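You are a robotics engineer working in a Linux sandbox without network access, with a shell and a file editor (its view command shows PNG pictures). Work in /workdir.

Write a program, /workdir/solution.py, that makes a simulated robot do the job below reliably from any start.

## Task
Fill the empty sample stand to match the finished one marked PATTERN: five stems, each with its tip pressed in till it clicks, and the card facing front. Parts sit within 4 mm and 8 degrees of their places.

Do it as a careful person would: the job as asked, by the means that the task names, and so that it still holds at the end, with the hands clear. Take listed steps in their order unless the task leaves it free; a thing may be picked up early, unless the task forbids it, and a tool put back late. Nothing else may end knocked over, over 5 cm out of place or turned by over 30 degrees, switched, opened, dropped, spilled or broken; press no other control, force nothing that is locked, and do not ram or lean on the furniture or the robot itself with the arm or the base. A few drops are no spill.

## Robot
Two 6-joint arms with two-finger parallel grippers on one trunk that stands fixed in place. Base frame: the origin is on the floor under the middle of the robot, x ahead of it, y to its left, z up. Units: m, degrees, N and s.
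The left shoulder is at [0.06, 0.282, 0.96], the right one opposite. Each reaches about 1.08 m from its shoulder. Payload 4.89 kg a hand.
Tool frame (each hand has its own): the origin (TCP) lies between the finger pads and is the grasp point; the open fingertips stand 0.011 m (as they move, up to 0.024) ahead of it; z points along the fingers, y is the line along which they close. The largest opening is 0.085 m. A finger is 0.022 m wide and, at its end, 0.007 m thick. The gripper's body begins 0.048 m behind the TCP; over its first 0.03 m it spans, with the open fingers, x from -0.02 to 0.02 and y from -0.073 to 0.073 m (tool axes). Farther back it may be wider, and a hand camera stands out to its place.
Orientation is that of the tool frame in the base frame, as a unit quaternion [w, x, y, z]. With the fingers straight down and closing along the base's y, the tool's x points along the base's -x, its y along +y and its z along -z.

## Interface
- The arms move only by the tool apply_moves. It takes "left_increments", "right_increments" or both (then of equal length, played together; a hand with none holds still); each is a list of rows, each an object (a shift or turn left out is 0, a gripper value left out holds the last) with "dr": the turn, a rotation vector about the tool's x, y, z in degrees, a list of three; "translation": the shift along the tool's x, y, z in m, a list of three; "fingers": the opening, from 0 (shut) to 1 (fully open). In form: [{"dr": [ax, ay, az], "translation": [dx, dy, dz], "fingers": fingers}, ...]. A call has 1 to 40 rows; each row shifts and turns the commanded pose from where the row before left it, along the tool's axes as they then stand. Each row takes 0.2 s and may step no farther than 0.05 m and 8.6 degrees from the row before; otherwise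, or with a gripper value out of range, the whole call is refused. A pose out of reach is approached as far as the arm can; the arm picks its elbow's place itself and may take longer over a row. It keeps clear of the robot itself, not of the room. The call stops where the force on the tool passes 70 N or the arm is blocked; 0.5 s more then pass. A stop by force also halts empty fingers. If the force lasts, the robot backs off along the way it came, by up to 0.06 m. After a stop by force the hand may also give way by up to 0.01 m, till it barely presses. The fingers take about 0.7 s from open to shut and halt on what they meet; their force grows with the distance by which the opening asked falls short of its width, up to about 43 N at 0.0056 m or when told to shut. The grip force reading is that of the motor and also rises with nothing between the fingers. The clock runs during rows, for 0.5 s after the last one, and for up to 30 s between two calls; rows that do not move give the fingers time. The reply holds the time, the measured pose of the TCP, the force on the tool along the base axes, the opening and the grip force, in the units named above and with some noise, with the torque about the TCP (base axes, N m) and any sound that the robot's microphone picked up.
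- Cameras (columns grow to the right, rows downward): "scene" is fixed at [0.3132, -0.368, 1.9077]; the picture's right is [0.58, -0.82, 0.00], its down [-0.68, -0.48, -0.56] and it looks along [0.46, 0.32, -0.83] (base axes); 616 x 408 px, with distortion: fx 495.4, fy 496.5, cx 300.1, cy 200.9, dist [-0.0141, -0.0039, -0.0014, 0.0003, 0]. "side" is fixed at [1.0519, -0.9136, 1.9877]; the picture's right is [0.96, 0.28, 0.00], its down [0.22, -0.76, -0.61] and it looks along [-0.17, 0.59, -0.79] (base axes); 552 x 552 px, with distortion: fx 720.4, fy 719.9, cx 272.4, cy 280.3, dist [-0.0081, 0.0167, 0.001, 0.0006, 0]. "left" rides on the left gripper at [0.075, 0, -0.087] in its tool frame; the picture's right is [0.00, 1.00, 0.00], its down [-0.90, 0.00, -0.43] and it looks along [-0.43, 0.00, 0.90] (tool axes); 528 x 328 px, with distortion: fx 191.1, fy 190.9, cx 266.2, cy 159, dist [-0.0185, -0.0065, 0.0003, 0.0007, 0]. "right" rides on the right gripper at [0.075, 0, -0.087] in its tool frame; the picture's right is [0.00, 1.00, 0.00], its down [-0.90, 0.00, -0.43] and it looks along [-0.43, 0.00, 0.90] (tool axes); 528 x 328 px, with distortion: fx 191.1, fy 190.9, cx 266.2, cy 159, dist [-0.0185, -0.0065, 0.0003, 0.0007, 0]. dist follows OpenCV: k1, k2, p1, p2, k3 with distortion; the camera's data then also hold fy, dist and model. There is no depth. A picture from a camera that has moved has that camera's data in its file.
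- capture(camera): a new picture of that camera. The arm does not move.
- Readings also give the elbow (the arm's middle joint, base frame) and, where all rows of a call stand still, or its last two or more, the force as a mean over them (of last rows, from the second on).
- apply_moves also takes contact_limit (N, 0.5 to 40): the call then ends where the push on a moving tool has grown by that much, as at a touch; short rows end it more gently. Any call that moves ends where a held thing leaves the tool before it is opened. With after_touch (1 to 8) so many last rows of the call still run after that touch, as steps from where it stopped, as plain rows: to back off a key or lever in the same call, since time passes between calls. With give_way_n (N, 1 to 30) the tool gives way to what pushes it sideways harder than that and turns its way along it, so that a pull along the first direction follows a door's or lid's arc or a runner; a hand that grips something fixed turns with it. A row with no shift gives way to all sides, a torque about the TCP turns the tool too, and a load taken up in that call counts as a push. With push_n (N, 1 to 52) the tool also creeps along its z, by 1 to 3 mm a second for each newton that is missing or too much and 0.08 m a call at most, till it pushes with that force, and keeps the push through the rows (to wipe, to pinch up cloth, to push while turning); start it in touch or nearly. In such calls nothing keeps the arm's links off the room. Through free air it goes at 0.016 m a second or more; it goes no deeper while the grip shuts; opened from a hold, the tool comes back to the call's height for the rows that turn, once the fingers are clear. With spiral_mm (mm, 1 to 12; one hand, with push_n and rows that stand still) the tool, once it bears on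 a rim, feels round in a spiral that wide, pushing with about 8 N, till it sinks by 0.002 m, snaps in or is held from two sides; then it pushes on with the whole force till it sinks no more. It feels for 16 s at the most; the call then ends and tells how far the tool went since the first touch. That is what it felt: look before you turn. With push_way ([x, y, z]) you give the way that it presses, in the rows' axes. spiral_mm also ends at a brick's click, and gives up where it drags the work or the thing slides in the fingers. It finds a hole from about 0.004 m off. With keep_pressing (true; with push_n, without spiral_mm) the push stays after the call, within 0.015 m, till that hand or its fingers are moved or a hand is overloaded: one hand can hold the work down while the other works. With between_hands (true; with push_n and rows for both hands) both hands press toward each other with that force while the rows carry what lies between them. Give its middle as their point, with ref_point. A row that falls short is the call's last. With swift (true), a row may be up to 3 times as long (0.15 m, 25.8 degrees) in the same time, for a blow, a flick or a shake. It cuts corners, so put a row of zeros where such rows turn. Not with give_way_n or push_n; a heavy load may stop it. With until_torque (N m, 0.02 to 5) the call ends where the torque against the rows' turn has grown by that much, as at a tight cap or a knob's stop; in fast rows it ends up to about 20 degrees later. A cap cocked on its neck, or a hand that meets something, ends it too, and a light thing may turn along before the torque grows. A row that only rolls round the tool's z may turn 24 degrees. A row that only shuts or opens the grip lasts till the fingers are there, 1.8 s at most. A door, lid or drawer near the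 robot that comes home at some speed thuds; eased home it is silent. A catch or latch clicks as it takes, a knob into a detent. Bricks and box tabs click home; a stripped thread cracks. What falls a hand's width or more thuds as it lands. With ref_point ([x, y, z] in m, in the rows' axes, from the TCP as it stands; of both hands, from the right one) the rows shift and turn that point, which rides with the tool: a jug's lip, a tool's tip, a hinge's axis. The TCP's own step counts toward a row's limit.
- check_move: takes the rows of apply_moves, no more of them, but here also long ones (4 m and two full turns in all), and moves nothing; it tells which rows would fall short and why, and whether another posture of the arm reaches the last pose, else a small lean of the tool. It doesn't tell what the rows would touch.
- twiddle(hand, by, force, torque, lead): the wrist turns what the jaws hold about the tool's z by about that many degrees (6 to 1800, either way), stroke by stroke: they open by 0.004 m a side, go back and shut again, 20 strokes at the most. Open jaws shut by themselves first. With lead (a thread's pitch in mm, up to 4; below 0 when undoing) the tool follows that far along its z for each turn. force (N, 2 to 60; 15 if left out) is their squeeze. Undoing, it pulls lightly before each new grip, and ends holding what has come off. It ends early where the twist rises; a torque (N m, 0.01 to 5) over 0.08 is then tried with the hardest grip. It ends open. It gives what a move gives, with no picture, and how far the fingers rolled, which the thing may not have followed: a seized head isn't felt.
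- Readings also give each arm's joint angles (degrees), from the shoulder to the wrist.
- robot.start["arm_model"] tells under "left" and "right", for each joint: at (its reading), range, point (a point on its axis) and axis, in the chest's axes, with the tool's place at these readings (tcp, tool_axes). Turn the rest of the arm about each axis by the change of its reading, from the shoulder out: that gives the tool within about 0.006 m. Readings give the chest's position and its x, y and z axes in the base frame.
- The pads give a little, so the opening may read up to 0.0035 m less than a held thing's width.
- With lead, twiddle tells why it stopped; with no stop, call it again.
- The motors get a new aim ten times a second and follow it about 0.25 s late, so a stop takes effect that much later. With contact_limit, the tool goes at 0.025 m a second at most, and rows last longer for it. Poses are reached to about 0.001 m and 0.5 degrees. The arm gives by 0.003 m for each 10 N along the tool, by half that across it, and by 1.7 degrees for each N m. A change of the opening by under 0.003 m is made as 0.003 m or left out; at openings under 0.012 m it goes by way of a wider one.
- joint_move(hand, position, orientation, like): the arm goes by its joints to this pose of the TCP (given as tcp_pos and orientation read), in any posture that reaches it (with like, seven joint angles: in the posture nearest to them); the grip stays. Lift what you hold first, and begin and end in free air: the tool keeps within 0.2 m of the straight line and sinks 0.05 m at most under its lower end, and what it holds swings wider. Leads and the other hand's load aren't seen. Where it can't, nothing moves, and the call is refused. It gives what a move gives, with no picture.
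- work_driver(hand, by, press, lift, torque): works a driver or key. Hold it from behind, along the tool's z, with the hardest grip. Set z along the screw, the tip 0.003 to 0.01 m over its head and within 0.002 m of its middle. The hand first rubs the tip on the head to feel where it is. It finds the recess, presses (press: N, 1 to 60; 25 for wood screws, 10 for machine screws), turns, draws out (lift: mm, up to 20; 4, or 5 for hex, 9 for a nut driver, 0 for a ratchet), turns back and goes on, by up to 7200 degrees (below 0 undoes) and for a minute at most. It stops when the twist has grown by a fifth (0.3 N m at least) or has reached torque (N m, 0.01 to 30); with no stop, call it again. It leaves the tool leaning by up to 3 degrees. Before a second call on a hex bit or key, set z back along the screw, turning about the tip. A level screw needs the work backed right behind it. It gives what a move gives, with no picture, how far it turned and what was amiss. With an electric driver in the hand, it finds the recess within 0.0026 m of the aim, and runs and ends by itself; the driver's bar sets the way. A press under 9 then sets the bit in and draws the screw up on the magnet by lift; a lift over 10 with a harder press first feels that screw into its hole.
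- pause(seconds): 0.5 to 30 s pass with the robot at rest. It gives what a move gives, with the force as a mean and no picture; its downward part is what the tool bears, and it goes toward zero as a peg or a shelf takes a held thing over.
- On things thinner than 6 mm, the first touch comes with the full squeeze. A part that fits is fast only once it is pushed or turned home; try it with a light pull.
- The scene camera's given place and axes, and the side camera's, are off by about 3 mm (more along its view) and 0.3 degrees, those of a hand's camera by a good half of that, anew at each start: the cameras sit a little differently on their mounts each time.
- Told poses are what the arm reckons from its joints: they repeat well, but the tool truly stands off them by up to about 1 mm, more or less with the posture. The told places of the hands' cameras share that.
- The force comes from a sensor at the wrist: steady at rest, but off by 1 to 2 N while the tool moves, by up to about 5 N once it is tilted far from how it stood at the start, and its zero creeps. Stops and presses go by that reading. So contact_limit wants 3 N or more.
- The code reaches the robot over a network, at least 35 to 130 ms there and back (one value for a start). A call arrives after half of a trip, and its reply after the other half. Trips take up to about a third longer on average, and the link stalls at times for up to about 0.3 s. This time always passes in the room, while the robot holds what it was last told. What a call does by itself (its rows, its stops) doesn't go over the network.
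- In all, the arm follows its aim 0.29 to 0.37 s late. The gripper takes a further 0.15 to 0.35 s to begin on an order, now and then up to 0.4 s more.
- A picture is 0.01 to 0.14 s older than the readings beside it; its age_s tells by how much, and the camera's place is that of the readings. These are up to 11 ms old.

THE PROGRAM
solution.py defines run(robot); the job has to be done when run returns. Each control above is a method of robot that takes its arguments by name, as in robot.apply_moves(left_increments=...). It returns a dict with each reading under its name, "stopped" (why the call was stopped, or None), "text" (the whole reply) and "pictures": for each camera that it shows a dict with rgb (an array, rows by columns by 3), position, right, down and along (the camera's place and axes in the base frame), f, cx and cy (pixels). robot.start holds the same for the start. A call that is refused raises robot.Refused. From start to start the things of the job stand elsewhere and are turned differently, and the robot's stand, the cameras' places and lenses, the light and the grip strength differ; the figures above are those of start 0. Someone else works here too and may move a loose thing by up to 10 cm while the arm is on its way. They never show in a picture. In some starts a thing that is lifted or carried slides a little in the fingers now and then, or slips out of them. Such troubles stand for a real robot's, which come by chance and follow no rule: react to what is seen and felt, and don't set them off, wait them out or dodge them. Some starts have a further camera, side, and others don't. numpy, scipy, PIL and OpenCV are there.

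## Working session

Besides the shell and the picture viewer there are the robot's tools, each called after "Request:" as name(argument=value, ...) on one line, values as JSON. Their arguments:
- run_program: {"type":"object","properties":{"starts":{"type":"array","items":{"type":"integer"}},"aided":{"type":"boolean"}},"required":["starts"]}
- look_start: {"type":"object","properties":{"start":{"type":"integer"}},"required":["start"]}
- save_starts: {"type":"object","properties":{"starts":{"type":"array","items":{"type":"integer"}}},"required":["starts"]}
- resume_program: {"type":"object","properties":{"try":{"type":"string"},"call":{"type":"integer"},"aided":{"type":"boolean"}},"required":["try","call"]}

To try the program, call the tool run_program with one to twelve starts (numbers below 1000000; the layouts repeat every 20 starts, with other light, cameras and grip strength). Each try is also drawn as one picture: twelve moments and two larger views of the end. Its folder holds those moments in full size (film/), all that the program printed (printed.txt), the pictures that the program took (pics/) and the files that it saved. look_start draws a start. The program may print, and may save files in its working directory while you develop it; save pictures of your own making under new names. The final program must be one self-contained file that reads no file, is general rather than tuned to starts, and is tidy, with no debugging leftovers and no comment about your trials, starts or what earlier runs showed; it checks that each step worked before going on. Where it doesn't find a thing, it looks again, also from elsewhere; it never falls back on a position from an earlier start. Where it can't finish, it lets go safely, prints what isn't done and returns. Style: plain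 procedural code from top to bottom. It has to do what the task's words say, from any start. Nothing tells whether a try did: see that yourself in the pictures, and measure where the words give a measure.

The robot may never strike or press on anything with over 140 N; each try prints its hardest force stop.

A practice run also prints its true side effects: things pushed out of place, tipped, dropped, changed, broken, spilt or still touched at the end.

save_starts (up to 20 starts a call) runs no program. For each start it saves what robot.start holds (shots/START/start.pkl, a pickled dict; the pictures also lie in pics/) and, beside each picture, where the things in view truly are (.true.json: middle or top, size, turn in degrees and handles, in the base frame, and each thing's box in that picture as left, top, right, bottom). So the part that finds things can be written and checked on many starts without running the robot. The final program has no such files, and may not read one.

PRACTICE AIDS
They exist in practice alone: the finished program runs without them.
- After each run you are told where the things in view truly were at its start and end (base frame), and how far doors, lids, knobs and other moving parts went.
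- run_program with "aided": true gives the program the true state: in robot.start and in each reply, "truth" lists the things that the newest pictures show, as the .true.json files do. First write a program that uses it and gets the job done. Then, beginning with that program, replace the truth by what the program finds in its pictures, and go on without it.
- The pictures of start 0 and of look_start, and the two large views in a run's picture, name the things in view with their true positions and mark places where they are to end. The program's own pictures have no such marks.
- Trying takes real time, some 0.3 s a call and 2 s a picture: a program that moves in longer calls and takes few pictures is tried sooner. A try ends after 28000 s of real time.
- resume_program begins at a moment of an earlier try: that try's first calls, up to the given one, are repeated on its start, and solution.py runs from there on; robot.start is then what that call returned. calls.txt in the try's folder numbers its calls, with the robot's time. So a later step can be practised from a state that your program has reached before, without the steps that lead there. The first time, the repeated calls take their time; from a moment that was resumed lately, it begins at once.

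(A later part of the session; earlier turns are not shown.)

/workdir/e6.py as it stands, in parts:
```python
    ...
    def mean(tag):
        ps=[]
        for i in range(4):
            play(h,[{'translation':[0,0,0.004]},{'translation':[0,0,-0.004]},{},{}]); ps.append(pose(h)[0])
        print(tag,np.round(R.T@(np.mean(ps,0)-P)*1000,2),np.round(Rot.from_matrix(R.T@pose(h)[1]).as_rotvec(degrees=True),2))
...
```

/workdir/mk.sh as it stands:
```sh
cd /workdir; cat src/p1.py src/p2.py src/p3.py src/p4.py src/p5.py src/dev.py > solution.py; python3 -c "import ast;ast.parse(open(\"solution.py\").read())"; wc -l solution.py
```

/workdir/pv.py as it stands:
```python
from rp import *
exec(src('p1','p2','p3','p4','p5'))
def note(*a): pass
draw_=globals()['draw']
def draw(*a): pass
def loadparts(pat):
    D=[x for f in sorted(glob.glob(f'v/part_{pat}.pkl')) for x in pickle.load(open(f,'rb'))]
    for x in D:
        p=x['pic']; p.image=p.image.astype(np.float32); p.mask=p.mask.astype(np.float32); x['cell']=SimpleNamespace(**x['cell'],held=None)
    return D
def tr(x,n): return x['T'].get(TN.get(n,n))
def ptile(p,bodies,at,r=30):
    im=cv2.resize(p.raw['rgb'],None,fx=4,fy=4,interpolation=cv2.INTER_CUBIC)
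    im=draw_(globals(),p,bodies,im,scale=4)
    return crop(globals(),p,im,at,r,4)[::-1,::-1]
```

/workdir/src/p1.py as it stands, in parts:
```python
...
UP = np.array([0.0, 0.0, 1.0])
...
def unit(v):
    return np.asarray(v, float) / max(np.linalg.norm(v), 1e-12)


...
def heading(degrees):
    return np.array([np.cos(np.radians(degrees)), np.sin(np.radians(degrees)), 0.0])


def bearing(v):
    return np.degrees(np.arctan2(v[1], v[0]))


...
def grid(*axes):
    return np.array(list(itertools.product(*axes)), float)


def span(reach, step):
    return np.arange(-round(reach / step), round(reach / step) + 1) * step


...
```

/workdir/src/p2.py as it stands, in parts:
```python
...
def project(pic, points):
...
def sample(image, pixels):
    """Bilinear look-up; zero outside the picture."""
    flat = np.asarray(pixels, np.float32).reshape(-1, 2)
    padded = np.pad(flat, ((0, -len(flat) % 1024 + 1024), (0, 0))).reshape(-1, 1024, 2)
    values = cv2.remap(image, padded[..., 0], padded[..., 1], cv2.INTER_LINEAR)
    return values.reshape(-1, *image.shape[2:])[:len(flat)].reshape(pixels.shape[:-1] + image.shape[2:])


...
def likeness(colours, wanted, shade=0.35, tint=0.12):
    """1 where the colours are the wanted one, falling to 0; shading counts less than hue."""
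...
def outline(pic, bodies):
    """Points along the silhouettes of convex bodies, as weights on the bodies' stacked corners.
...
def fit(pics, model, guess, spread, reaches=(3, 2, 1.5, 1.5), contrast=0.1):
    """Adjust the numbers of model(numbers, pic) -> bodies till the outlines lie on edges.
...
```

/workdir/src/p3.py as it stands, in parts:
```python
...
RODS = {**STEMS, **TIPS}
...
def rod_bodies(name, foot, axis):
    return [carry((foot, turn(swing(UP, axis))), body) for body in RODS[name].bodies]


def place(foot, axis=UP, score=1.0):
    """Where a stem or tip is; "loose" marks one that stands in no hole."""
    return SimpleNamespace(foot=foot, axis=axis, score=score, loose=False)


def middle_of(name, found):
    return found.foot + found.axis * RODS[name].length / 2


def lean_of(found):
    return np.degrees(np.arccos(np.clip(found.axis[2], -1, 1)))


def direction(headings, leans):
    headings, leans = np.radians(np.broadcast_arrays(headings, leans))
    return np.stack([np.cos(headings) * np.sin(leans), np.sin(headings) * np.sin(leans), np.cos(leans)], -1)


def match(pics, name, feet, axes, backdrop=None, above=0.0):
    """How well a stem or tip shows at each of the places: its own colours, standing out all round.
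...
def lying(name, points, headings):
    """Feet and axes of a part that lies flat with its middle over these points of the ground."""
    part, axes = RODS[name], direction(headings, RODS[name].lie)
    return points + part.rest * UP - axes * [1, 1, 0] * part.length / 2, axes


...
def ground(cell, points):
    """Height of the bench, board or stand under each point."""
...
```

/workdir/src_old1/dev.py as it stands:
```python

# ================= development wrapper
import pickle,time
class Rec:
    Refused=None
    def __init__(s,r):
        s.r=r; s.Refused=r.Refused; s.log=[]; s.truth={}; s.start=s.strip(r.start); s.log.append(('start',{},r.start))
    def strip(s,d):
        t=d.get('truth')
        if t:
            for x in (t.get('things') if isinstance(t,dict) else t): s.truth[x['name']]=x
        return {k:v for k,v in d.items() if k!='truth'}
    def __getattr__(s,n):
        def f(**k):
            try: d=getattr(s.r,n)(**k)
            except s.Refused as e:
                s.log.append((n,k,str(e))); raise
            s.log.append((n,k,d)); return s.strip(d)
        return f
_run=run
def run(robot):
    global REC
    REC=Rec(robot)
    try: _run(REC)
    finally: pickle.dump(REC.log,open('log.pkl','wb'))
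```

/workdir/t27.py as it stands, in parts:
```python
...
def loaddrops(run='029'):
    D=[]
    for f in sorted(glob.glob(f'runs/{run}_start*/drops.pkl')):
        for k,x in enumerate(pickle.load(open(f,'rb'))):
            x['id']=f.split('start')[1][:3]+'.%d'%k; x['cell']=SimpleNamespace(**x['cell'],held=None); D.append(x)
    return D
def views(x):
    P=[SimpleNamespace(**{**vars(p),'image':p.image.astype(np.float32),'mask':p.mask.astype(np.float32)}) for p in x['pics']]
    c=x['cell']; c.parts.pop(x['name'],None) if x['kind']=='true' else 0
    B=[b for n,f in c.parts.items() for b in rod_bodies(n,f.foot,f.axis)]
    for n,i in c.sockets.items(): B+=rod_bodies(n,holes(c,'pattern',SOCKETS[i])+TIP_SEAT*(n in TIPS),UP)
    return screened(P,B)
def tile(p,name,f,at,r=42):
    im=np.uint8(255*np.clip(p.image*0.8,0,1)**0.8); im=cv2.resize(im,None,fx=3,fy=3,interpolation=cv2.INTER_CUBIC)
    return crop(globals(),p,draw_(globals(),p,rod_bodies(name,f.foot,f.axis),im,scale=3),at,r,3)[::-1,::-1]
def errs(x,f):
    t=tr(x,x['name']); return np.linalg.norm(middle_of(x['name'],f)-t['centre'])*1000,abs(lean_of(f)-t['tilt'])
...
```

View /workdir/v/a.png

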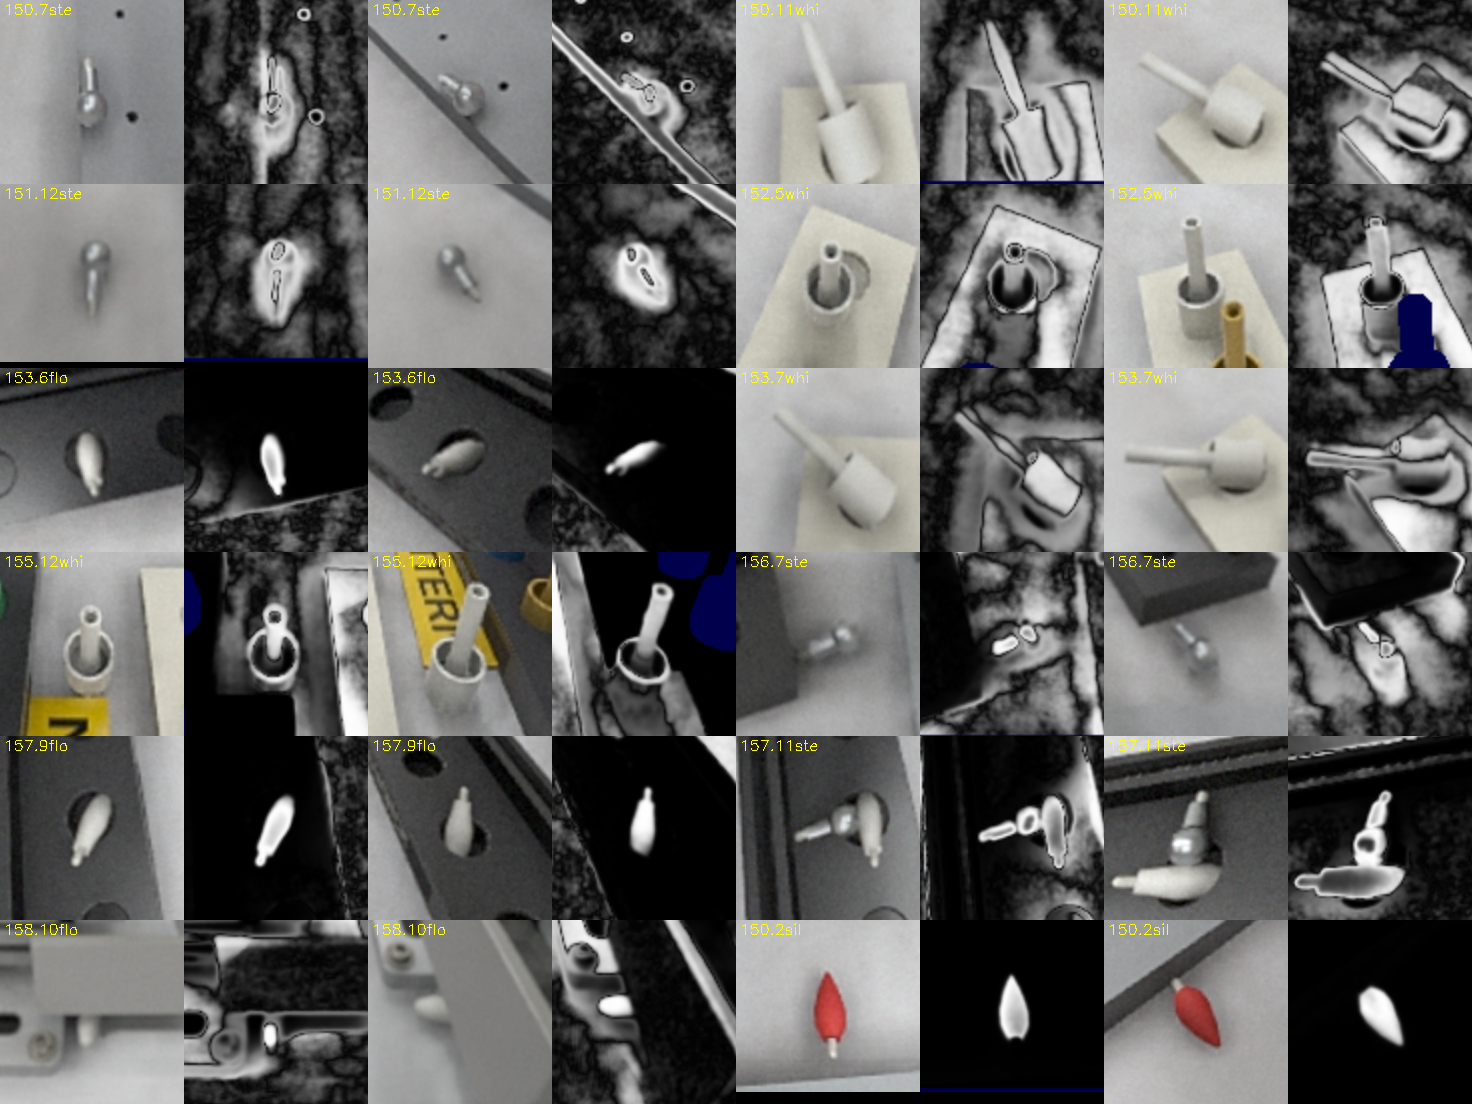

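```bash
cd /workdir; cat > h2.py <<'E'
def close_up(pic, point):
    """The part of a picture round a point, as a camera without distortion would see it looking straight there."""
    along = unit(point - pic.eye)
    right = unit(np.cross(pic.axes[1], along))
    axes, focal = np.array([right, np.cross(along, right), along]), 1.25 * pic.raw["f"]
    rays = grid(np.arange(200) - 99.5, np.arange(200) - 99.5, [focal])[:, [1, 0, 2]] @ axes
    pixels = project(pic, pic.eye + rays / focal).reshape(200, 200, 2)
    view = SimpleNamespace(eye=pic.eye, axes=axes, image=sample(pic.image, pixels), mask=sample(pic.mask, pixels),
                           raw=dict(f=focal, fy=focal, cx=100, cy=100, dist=[0] * 5))
    smooth = cv2.GaussianBlur(view.image, (0, 0), SIG)
    slope = ((np.gradient(smooth, axis=1) + 1j * np.gradient(smooth, axis=0)))
    grain = (slope ** 2).sum(-1) / ((abs(slope) ** 2).sum(-1) + CC ** 2)
    view.grain = np.dstack([grain.real, grain.imag, view.mask]).astype(np.float32)
    return view

SIG=1.0; CC=0.015
def glance(views, name, feet, axes):
    """A quick score for many places of a part: edges along both its sides and across its ends, its colours between."""
    part, total, weights = RODS[name], 0.0, 0.0
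    rings = np.linspace(1, len(part.heights) - 2, 9).round().astype(int)
    colours, which = np.unique(part.colours[rings], axis=0, return_inverse=True)
    heights, radii = np.float32(part.heights[rings]), np.float32(part.radii[rings])
    for view in views:
        foot, axis = np.float32((feet - view.eye) @ view.axes.T), np.float32(np.broadcast_to(axes, feet.shape) @ view.axes.T)
        def at(h):
            scale = view.raw["f"] / (foot[:, 2:] + h * axis[:, 2:])
            return ((foot[:, :1] + h * axis[:, :1]) + 1j * (foot[:, 1:2] + h * axis[:, 1:2])) * scale + (99.5 + 99.5j), scale
        def look(image, z):
            return sample(image, np.ascontiguousarray(z, np.complex64).view(np.float32).reshape(*z.shape, 2))
        def edge(z, normal):
            g = look(view.grain, z); n = normal * normal
            return g[..., 0] * n.real + g[..., 1] * n.imag, g[..., 2]
        centres, scale = at(heights)
        way = centres[:, -1:] - centres[:, :1] + 1e-6
        way /= abs(way)
        (left, a), (right, b) = (edge(centres + side * way * radii * scale, 1j * way) for side in (1j, -1j))
        like = np.dstack([likeness(view.image, 1.2 * colour, 0.45, 0.08) for colour in colours]).astype(np.float32)
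        colour = look(like, centres).reshape(*centres.shape, -1)[:, np.arange(9), which.ravel()]
        ends, scale = at(np.float32([0, part.length]))
        caps, c = edge(ends + way * abs(axis[:, 2:]) * scale * np.float32([-part.radii[0], part.radii[-1]]), way)
        sides = (left + right + 2 * np.minimum(left, right)) / 4
        seen = a * b
        total = total + (seen * (sides + 0.3) * colour).sum(1) / 9 + 0.15 * (caps * c).sum(1) * colour.mean(1)
        weights = weights + seen.mean(1)
    return total / np.maximum(weights, 0.7 * len(views))


def best_few(views, name, feet, axes, count):
    order = np.argsort(-glance(views, name, feet, axes))[:count]
    return feet[order], axes[order]


def hunt(cell, views, name, point):
    """Rough places for a part near a point: lying flat, leaning (each both ways round) and upright."""
    half, random = RODS[name].length / 2, np.random.default_rng(0)
    points = point + grid(span(0.028, 0.002), span(0.028, 0.002), [0])
    points[:, 2] = ground(cell, points)
    headings = np.arange(0, 360, 6)
    feet, axes = lying(name, np.repeat(points, len(headings), 0), np.tile(headings, len(points)))
    feet, axes = best_few(views[:1], name, feet, axes, 3000)
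    starts = [("flat", *best_few(views, name, feet, axes, 300))]
    nearer, leans = grid(np.arange(-0.012, 0.03, 0.003), span(45, 11) + 90).T
    middles = (feet + half * axes)[:150, None] + nearer[:, None] * unit(views[0].eye - point)
    axes = direction(np.degrees(np.arctan2(axes[:150, 1:2], axes[:150, :1])), leans)
    starts.append(("lean", *best_few(views, name, (middles - half * axes).reshape(-1, 3), axes.reshape(-1, 3), 300)))
    found = []
    for kind, feet, axes in starts:
        for way in (1, -1):
            keep = way * (axes @ axes[0]) > 0
            f, a = feet[keep][:20], axes[keep][:20]
            if not len(f):
                f, a = feet[:20] + 2 * half * axes[:20], -axes[:20]
            if kind == "lean":
                for spread in (1, 0.7, 0.5, 0.35):
                    parents = np.arange(400) % len(f)
                    noise = spread * random.normal(size=(2, 400, 3)) * (np.arange(400) >= len(f))[:, None]
                    middles, a = (f + half * a)[parents] + 0.002 * noise[0], a[parents] + 0.12 * noise[1]
                    a /= np.linalg.norm(a, axis=1, keepdims=True)
                    f, a = best_few(views, name, middles - half * a, a, 20)
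            found.append(place(f[0], a[0])); found[-1].kind = kind
    feet = np.vstack([points + [dx, dy, 0] for dx in (0, 0.001) for dy in (0, 0.001)])
    f, a = best_few(views, name, feet, np.tile(UP, (len(feet), 1)), 1)
    found.append(place(f[0], a[0])); found[-1].kind = "up"
    return found


def agree(views, bodies, shifts):
    total, count = np.zeros(len(shifts)), np.zeros(len(shifts))
    corners = np.vstack(bodies)
    for view in views:
        a, b, part, normals = outline(view, bodies)
        grain = sample(view.grain, project(view, corners[a] * (1 - part) + corners[b] * part + shifts[:, None]))
        x, y = normals.T
        total += (grain[..., 2] * (grain[..., 0] * (x * x - y * y) + grain[..., 1] * 2 * x * y)).sum(1)
        count += grain[..., 2].sum(1)
    return total / np.maximum(count, 0.5 * count.max() + 10)


def polish(views, name, found):
    free = found.kind == "lean"
    def placed(numbers):
        axis = direction(*numbers[3:])
        return numbers[:3] - axis * RODS[name].length / 2, axis
    middle, facing = middle_of(name, found), bearing(found.axis)
    shifts = grid(span(0.007 if found.kind != "up" else 0.001, 0.001), span(0.001, 0.001), [0]) @ [found.axis if free else heading(facing), heading(facing + 90), UP]
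    trials = [np.r_[middle, facing + angle, lean_of(found)] for angle in span(4, 4)]
    scores = [agree(views, rod_bodies(name, foot, axis), shifts) + match(views, name, foot + shifts, axis) / 2 for foot, axis in map(placed, trials)]
    i, j = np.unravel_index(np.argmax(scores), np.shape(scores))
    numbers, support = fit(views, lambda n, _: rod_bodies(name, *placed(n)), trials[i] + np.r_[shifts[j], 0, 0],
                           (0.001, 0.001, 0.002 if free else 1e-6, 3, 5 if free else 0.01), (2, 1.5, 1.5), 0.05)
    foot, axis = placed(numbers)
    out = place(foot, axis, match(views, name, foot[None], axis)[0]); out.kind = found.kind
    out.agree = agree(views, rod_bodies(name, foot, axis), np.zeros((1, 3)))[0]; out.support = support
    out.glance = glance(views, name, foot[None], axis)[0]
    return out
E
cat > t29.py <<'E'
from t27 import *
def quality(f): return f.agree+f.glance/2+f.score/2+0.12*(f.kind!='lean')
def work(x,n=None):
    V=[close_up(p,x['point']+0.01*UP) for p in views(x)]; n=n or x['name']
    return V,[polish(V,n,h) for h in hunt(x['cell'],V,n,x['point'])]
def one(x):
    V,F=work(x); return F
if __name__=='__main__':
    import multiprocessing as mp
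    cv2.setNumThreads(1)
    D=loaddrops(); t0=time.time(); D=[x for x in D if x['kind']=='true']
    FF=mp.Pool(2).map(one,D); pickle.dump(FF,open('v/ff.pkl','wb')); R=[]
    for x,F in zip(D,FF):
        c=max(F,key=quality); e=errs(x,c); b=min(F,key=lambda f:errs(x,f)[0]+errs(x,f)[1]/4); R.append([*e,c.agree,c.glance,c.score,c.support])
        if e[0]>3 or e[1]>10 or c.agree<0.5: print(x['id'],x['name'][:5],tr(x,x['name'])['tilt'],c.kind,np.round(e).astype(int),np.round(R[-1][2:],2),'| best',b.kind,np.round(errs(x,b)).astype(int),np.round([b.agree,b.glance,b.score],2))
    R=np.array(R); print(len(R),time.time()-t0,((R[:,0]>3)|(R[:,1]>10)).sum()); print(np.percentile(R,[5,50,90],axis=0).round(2))
E
OMP_NUM_THREADS=1 python3 t29.py
```

```text
150.7 steel 79 lean [ 5 17] [0.41 0.86 0.32 0.36] | best lean [ 5 17] [0.41 0.86 0.32]
150.8 pink  0 up [5 0] [0.63 0.62 0.51 0.36] | best up [5 0] [0.63 0.62 0.51]
150.11 white 72 lean [ 5 12] [0.51 0.75 0.5  0.46] | best lean [ 5 12] [0.51 0.75 0.5 ]
151.10 white 0 up [12  0] [0.53 0.67 0.44 0.4 ] | best up [12  0] [0.53 0.67 0.44]
152.9 steel 35 flat [41 42] [0.32 0.6  0.01 0.29] | best lean [28 58] [0.31 0.45 0.01]
155.6 steel 79 flat [33  2] [0.3  0.55 0.22 0.24] | best flat [33  2] [0.3  0.55 0.22]
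156.7 steel 80 flat [26  3] [0.36 0.7  0.   0.24] | best lean [15 12] [0.33 0.52 0.  ]
158.9 steel 79 lean [ 2 16] [0.56 0.71 0.28 0.45] | best flat [0 2] [0.52 0.59 0.22]
158.10 flock 91 flat [49  0] [0.57 0.78 0.   0.27] | best flat [44  0] [0.5  0.68 0.19]
97 28.34958291053772 9
[[0.37 0.   0.51 0.6  0.28 0.36]
 [1.15 0.   0.76 0.88 0.6  0.63]
 [2.39 2.   0.85 1.06 0.79 0.81]]
```

```bash
cd /workdir; ls; sh mk.sh; wc -l src/*; cat src/p1*
```

```text
a2.py
a3.py
base0.py
cl.py
dump.py
dv.py
e1.py
e2.py
e3.py
e4.py
e5.py
e6.py
e7.py
e8.py
e9.py
ed1.py
est.py
ev.py
exp0.py
fit0.py
fs.py
grab.py
grab2.py
h2.py
hv.py
lib0.py
lying.pkl
mk.sh
nt.sh
pics
pk.py
pv.py
rp.py
runs
shots
sk.py
solution.py
src
src_old1
src_old2
src_old3
src_old4
start0
t1.py
t10.py
t11.py
t12.py
t13.py
t14.py
t15.py
t16.py
t17.py
t17b.py
t18.py
t19.py
t2.py
t20.py
t21.py
t22.py
t23.py
t24.py
t25.py
t26.py
t27.py
t28.py
t29.py
t3.py
t4.py
t5.py
t6.py
t7.py
t8.py
t9.py
tb.py
v
w0.py
w1.py
1772 solution.py
   19 src/c1.py
   22 src/c2.py
   62 src/dev.py
  303 src/p1.py
  208 src/p2.py
  406 src/p3.py
  211 src/p4.py
  582 src/p5.py
 1813 total
"""Fill the empty sample stand to match the one marked PATTERN.

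Lengths are in metres and angles in degrees.  A pose is (position, rotation matrix) in the base
frame; a "spot" is (x, y, yaw) of a thing that stands flat on the bench, with its own x pointing
away from the robot.
"""
import functools
import itertools
from types import SimpleNamespace

import cv2
import numpy as np
from scipy.optimize import linear_sum_assignment
from scipy.spatial import cKDTree
from scipy.spatial.transform import Rotation

# ---------------------------------------------------------------- geometry

UP = np.array([0.0, 0.0, 1.0])
FINGERS_DOWN = np.diag([-1.0, 1.0, -1.0])
BENCH = 0.75
SKYLINE = 0.875


class Setback(Exception):
    """A step did not work out; the job goes on after a fresh look."""


def unit(v):
    return np.asarray(v, float) / max(np.linalg.norm(v), 1e-12)


def turn(axis, degrees=1.0):
    return Rotation.from_rotvec(np.asarray(axis, float) * degrees, degrees=True).as_matrix()


def heading(degrees):
    return np.array([np.cos(np.radians(degrees)), np.sin(np.radians(degrees)), 0.0])


def bearing(v):
    return np.degrees(np.arctan2(v[1], v[0]))


def wrap(degrees):
    return (degrees + 180.0) % 360.0 - 180.0


def swing(a, b):
    """Rotation vector of the shortest turn from direction a to direction b."""
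    cross = np.cross(unit(a), unit(b))
    return unit(cross) * np.degrees(np.arctan2(np.linalg.norm(cross), unit(a) @ unit(b)))


def tool(azimuth, tilt, roll=0.0):
    """Fingers down, leaning to point along the azimuth; the camera is on the rear side."""
    return turn(UP, azimuth) @ turn([1, 0, 0], roll) @ turn([0, 1, 0], -tilt) @ FINGERS_DOWN


def on_bench(spot):
    return np.array([spot[0], spot[1], BENCH]), turn(UP, spot[2])


def carry(pose, points):
    return np.asarray(points, float) @ pose[1].T + pose[0]


def local(pose, points):
    return (np.asarray(points, float) - pose[0]) @ pose[1]


def compose(outer, inner):
    return carry(outer, inner[0]), outer[1] @ inner[1]


def inverse(pose):
    return -pose[0] @ pose[1], pose[1].T


def shifted(pose, by):
    return pose[0] + np.asarray(by, float), pose[1]


def grid(*axes):
    return np.array(list(itertools.product(*axes)), float)


def span(reach, step):
    return np.arange(-round(reach / step), round(reach / step) + 1) * step


def block(x, y, z):
    """Corners of a box given in mm."""
    return grid(x, y, z) / 1000


def lathe(*profile, at=(0, 0)):
    """Points of a convex round body from (height, radius) pairs in mm."""
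    return np.array([[at[0] + r * np.cos(a), at[1] + r * np.sin(a), h] for h, r in profile
                     for a in np.arange(24) * np.pi / 12]) / 1000


# ---------------------------------------------------------------- reach and clearance

SIDE = {"left": 1, "right": -1}
OTHER = {"left": "right", "right": "left"}
SHOULDER = {hand: np.array([0.06, side * 0.42, 0.96]) for hand, side in SIDE.items()}
JOINT_LOW = np.array([-165, -90, 14, -60, 20, -170])
JOINT_HIGH = np.array([165, 105, 160, 268, 160, 170])
FULL_OPENING = 0.085
EMPTY = 0.0008


def wrist_and_pan(hand, pose):
    """The centre of the wrist, and the heading of the plane in which the arm bends."""
    wrist = pose[0] - 0.242 * pose[1][:, 2]
    away = wrist - SHOULDER[hand]
    return wrist, bearing(away) + SIDE[hand] * np.degrees(np.arcsin(0.134 / max(np.hypot(*away[:2]), 0.2)))


def posture(hand, pose):
    """Joint angles and the centres of the wrist's housings, or None if out of reach."""
    side, axes, (wrist, pan) = SIDE[hand], pose[1], wrist_and_pan(hand, pose)
    away = wrist - SHOULDER[hand]
    if np.hypot(*away[:2]) < 0.2:
        return None
    ahead, across = heading(pan), heading(pan + 90)
    link = unit(np.cross(axes[:, 2], across))
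    out, high = (away - 0.1 * link) @ ahead, (away - 0.1 * link)[2]
    bend = (out ** 2 + high ** 2 - 0.425 ** 2 - 0.392 ** 2) / (2 * 0.425 * 0.392)
    if abs(bend) >= 1:
        return None
    elbow = np.arccos(bend)
    lift = np.arctan2(out, high) - np.arctan2(0.392 * np.sin(elbow), 0.425 + 0.392 * bend)
    level = np.cross(across, link)
    joints = np.degrees([
        -side * np.radians(pan), lift, elbow, lift + elbow - np.arctan2(-link[2], link @ ahead),
        np.pi / 2 + np.arctan2(side * np.cross(level, axes[:, 2]) @ link, level @ axes[:, 2]),
        np.arctan2(side * np.cross(link, axes[:, 0]) @ axes[:, 2], -link @ axes[:, 0])])
    if (joints < JOINT_LOW).any() or (joints > JOINT_HIGH).any():
        return None
    housing = wrist - 0.1 * link
    return joints, np.array([wrist, housing, housing + side * 0.134 * across])


def within_reach(hand, pose):
    """The pose, drawn in toward the shoulder as far as it takes to reach it."""
    inward = unit((SHOULDER[hand] - pose[0]) * [1, 1, 0])
    nearer = (shifted(pose, back * inward) for back in np.arange(0, 0.25, 0.005))
    return next((trial for trial in nearer if posture(hand, trial)), pose)


def finger_end(opening):
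    """How far the fingertips stand ahead of the TCP."""
    return np.sqrt(0.0571 ** 2 - (opening / 2 - 0.0052) ** 2) - 0.0329


def hand_sections(opening):
    """The gripper as lofts of (z, x from, x to, half width) in mm."""
    end, half = finger_end(opening) * 1000, opening * 500
    return [[(end, -11, 11, half + 8), (end - 5, -11, 11, half + 13), (end - 22, -11, 11, half + 15),
             (end - 25, -17, 17, half + 22), (end - 44, -19, 19, half + 34),
             (-65, -20, 20, 66 + 0.3 * half), (-80, -36, 36, 60), (-95, -39, 39, 42),
             (-200, -42, 42, 42)],
            [(-79, -58, -30, 26), (-121, -58, -30, 26)],
            [(-79, 40, 104, 15), (-113, 40, 104, 15)]]


@functools.lru_cache(None)
def hand_points(opening):
    """Points on the gripper's surface, in the tool frame."""
    points = []
    for loft in hand_sections(opening):
        for a, b in zip(loft, loft[1:]):
            for z, x0, x1, y in np.linspace(a, b, int((a[0] - b[0]) / 10) + 2):
                xs = np.linspace(x0, x1, int((x1 - x0) / 9) + 2)
                ys = np.linspace(-y, y, int(y / 4.5) + 2)
                points += [block(xs, (-y, y), [z]), block((x0, x1), ys, [z])]
    return np.vstack(points)


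def prism(spot, x, y, height):
    """An obstacle on the bench: a box given in mm in the frame of a spot."""
    centre = carry(on_bench(spot), [sum(x) / 2000, sum(y) / 2000, 0])
    return [centre[0], centre[1], *heading(spot[2])[:2], (x[1] - x[0]) / 2000, (y[1] - y[0]) / 2000,
            BENCH + height / 1000]


def distance(points, prisms):
    """Distance from each point to the nearest obstacle; negative inside one."""
    x, y, cos, sin, half_x, half_y, top = np.array(prisms).T
    dx, dy = points[:, :1] - x, points[:, 1:2] - y
    gaps = np.array([abs(dx * cos + dy * sin) - half_x, abs(dy * cos - dx * sin) - half_y,
                     points[:, 2:] - top])
    return (np.linalg.norm(np.maximum(gaps, 0), axis=0) + np.minimum(gaps.max(0), 0)).min(1)


def clearance(hand, pose, shape, prisms):
    """Least gap between the hand and the obstacles; -1 if the pose is out of reach."""
    arm = posture(hand, pose)
    if arm is None or posture(hand, shifted(pose, 0.03 * UP)) is None:
        return -1.0
    points = carry(pose, shape)
    return min(distance(points, prisms).min(), points[shape[:, 2] < -0.04, 2].min() - BENCH,
               distance(arm[1], prisms).min() - 0.07, arm[1][:, 2].min() - BENCH - 0.07)


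# ---------------------------------------------------------------- motion

def measured(cell, hand):
    w, x, y, z = cell.reading[hand + "_orientation"]
    return np.array(cell.reading[hand + "_tcp_pos"]), Rotation.from_quat([x, y, z, w]).as_matrix()


def opening(cell, hand):
    return float(np.clip(cell.reading[hand + "_opening"], 0, FULL_OPENING))


def load(cell, hand):
    return cell.reading[hand + "_ft_force"][2]


def lean_and_azimuth(axes):
    lean = swing(-UP, axes[:, 2])
    return lean, bearing((turn(lean, -1) @ axes @ FINGERS_DOWN)[:, 0])


def poses_between(hand, start, goal, step):
    """A straight path on which the wrist rolls the way that keeps it inside its range."""
    (lean0, azimuth0), (lean1, azimuth1) = lean_and_azimuth(start[1]), lean_and_azimuth(goal[1])
    pan0, pan1 = wrist_and_pan(hand, start)[1], wrist_and_pan(hand, goal)[1]
    twist = wrap(azimuth1 - pan1) - wrap(azimuth0 - pan0) + pan1 - pan0
    first, last = posture(hand, start), posture(hand, goal)
    if first and last:
        change = last[0] - first[0]
        twist += 360 * round((SIDE[hand] * (change[5] - change[0]) - twist) / 360)
    count = int(np.ceil(max(np.linalg.norm(goal[0] - start[0]) / step - 1e-3,
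                            (np.linalg.norm(lean1 - lean0) + abs(twist)) / 8 - 1e-3, 1)))
    return [(start[0] + (goal[0] - start[0]) * t,
             turn(lean0 + (lean1 - lean0) * t) @ tool(azimuth0 + twist * t, 0))
            for t in np.arange(1, count + 1) / count]


def move(cell, hand, *goals, step=0.03, fingers=None, rest=1, touch=None):
    """Go through the poses in straight lines.  Returns True if a touch ended the move.

    The robot takes rows to 0.1 mm and 0.01 degrees, so the commanded pose is tracked with rows
    that are rounded likewise."""
    path = [cell.aim[hand]]
    for goal in goals:
        path += poses_between(hand, path[-1], goal, step)
    path = path[1:] + [path[-1]] * rest
    options = {"contact_limit": touch} if touch else {}
    for first in range(0, len(path), 40):
        rows = []
        for position, axes in path[first:first + 40]:
            here, facing = cell.aim[hand]
            shift = np.round((position - here) @ facing, 4)
            spin = np.round(Rotation.from_matrix(facing.T @ axes).as_rotvec(degrees=True), 2)
            cell.aim[hand] = here + facing @ shift, facing @ turn(spin)
            rows.append({"translation": shift.tolist(), "dr": spin.tolist()})
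        if fingers is not None:
            rows[0]["fingers"] = min(fingers / FULL_OPENING, 1.0)
        cell.reading = cell.robot.apply_moves(**{hand + "_increments": rows}, **options)
        cell.clicked |= "snap" in str(cell.reading.get("heard"))
        stopped = cell.reading["stopped"]
        if stopped:
            cell.aim[hand] = measured(cell, hand)
        if cell.held and opening(cell, cell.held.hand) < EMPTY:
            name, cell.held = cell.held.name, None
            raise Setback(f"the {name} slipped out of the fingers")
        if stopped and touch:
            return True
        if stopped:
            raise Setback(f"the {hand} hand's move was cut short: {stopped}")
    return False


def set_fingers(cell, hand, width):
    move(cell, hand, fingers=width)
    return opening(cell, hand)


def travel(cell, hand, goal, fingers=None):
    """Rise clear of everything on the bench, cross over, and come straight down to the goal."""
    start, shape = cell.aim[hand], hand_points(0)
    if cell.held and cell.held.hand == hand:
        shape = np.vstack([shape, carry(cell.held.grip, np.vstack(SHAPES[cell.held.name]))])
    hang = max(-(shape @ axes[2]).min() for _, axes in [start, *poses_between(hand, start, goal, 1)])
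    up, over = (shifted(pose, max(SKYLINE + hang - pose[0][2], 0) * UP) for pose in (start, goal))
    path = [pose for a, b in ((start, up), (up, over), (over, goal)) for pose in poses_between(hand, a, b, 0.03)]
    move(cell, hand, *(within_reach(hand, pose) for pose in path), step=0.045, fingers=fingers)
    error = measured(cell, hand)[0] - cell.aim[hand][0]
    cell.aim[hand] = shifted(cell.aim[hand], error if np.linalg.norm(error) > 0.002 else error / 2)
    if np.linalg.norm(cell.aim[hand][0] - goal[0]) > 0.01:
        raise Setback(f"the {hand} hand fell short of its goal")


def park(cell, hand):
    goal = np.array([0.45, SIDE[hand] * 0.5, 1.0]), tool(0, 0)
    if np.linalg.norm(cell.aim[hand][0] - goal[0]) > 0.01:
        travel(cell, hand, goal)
```

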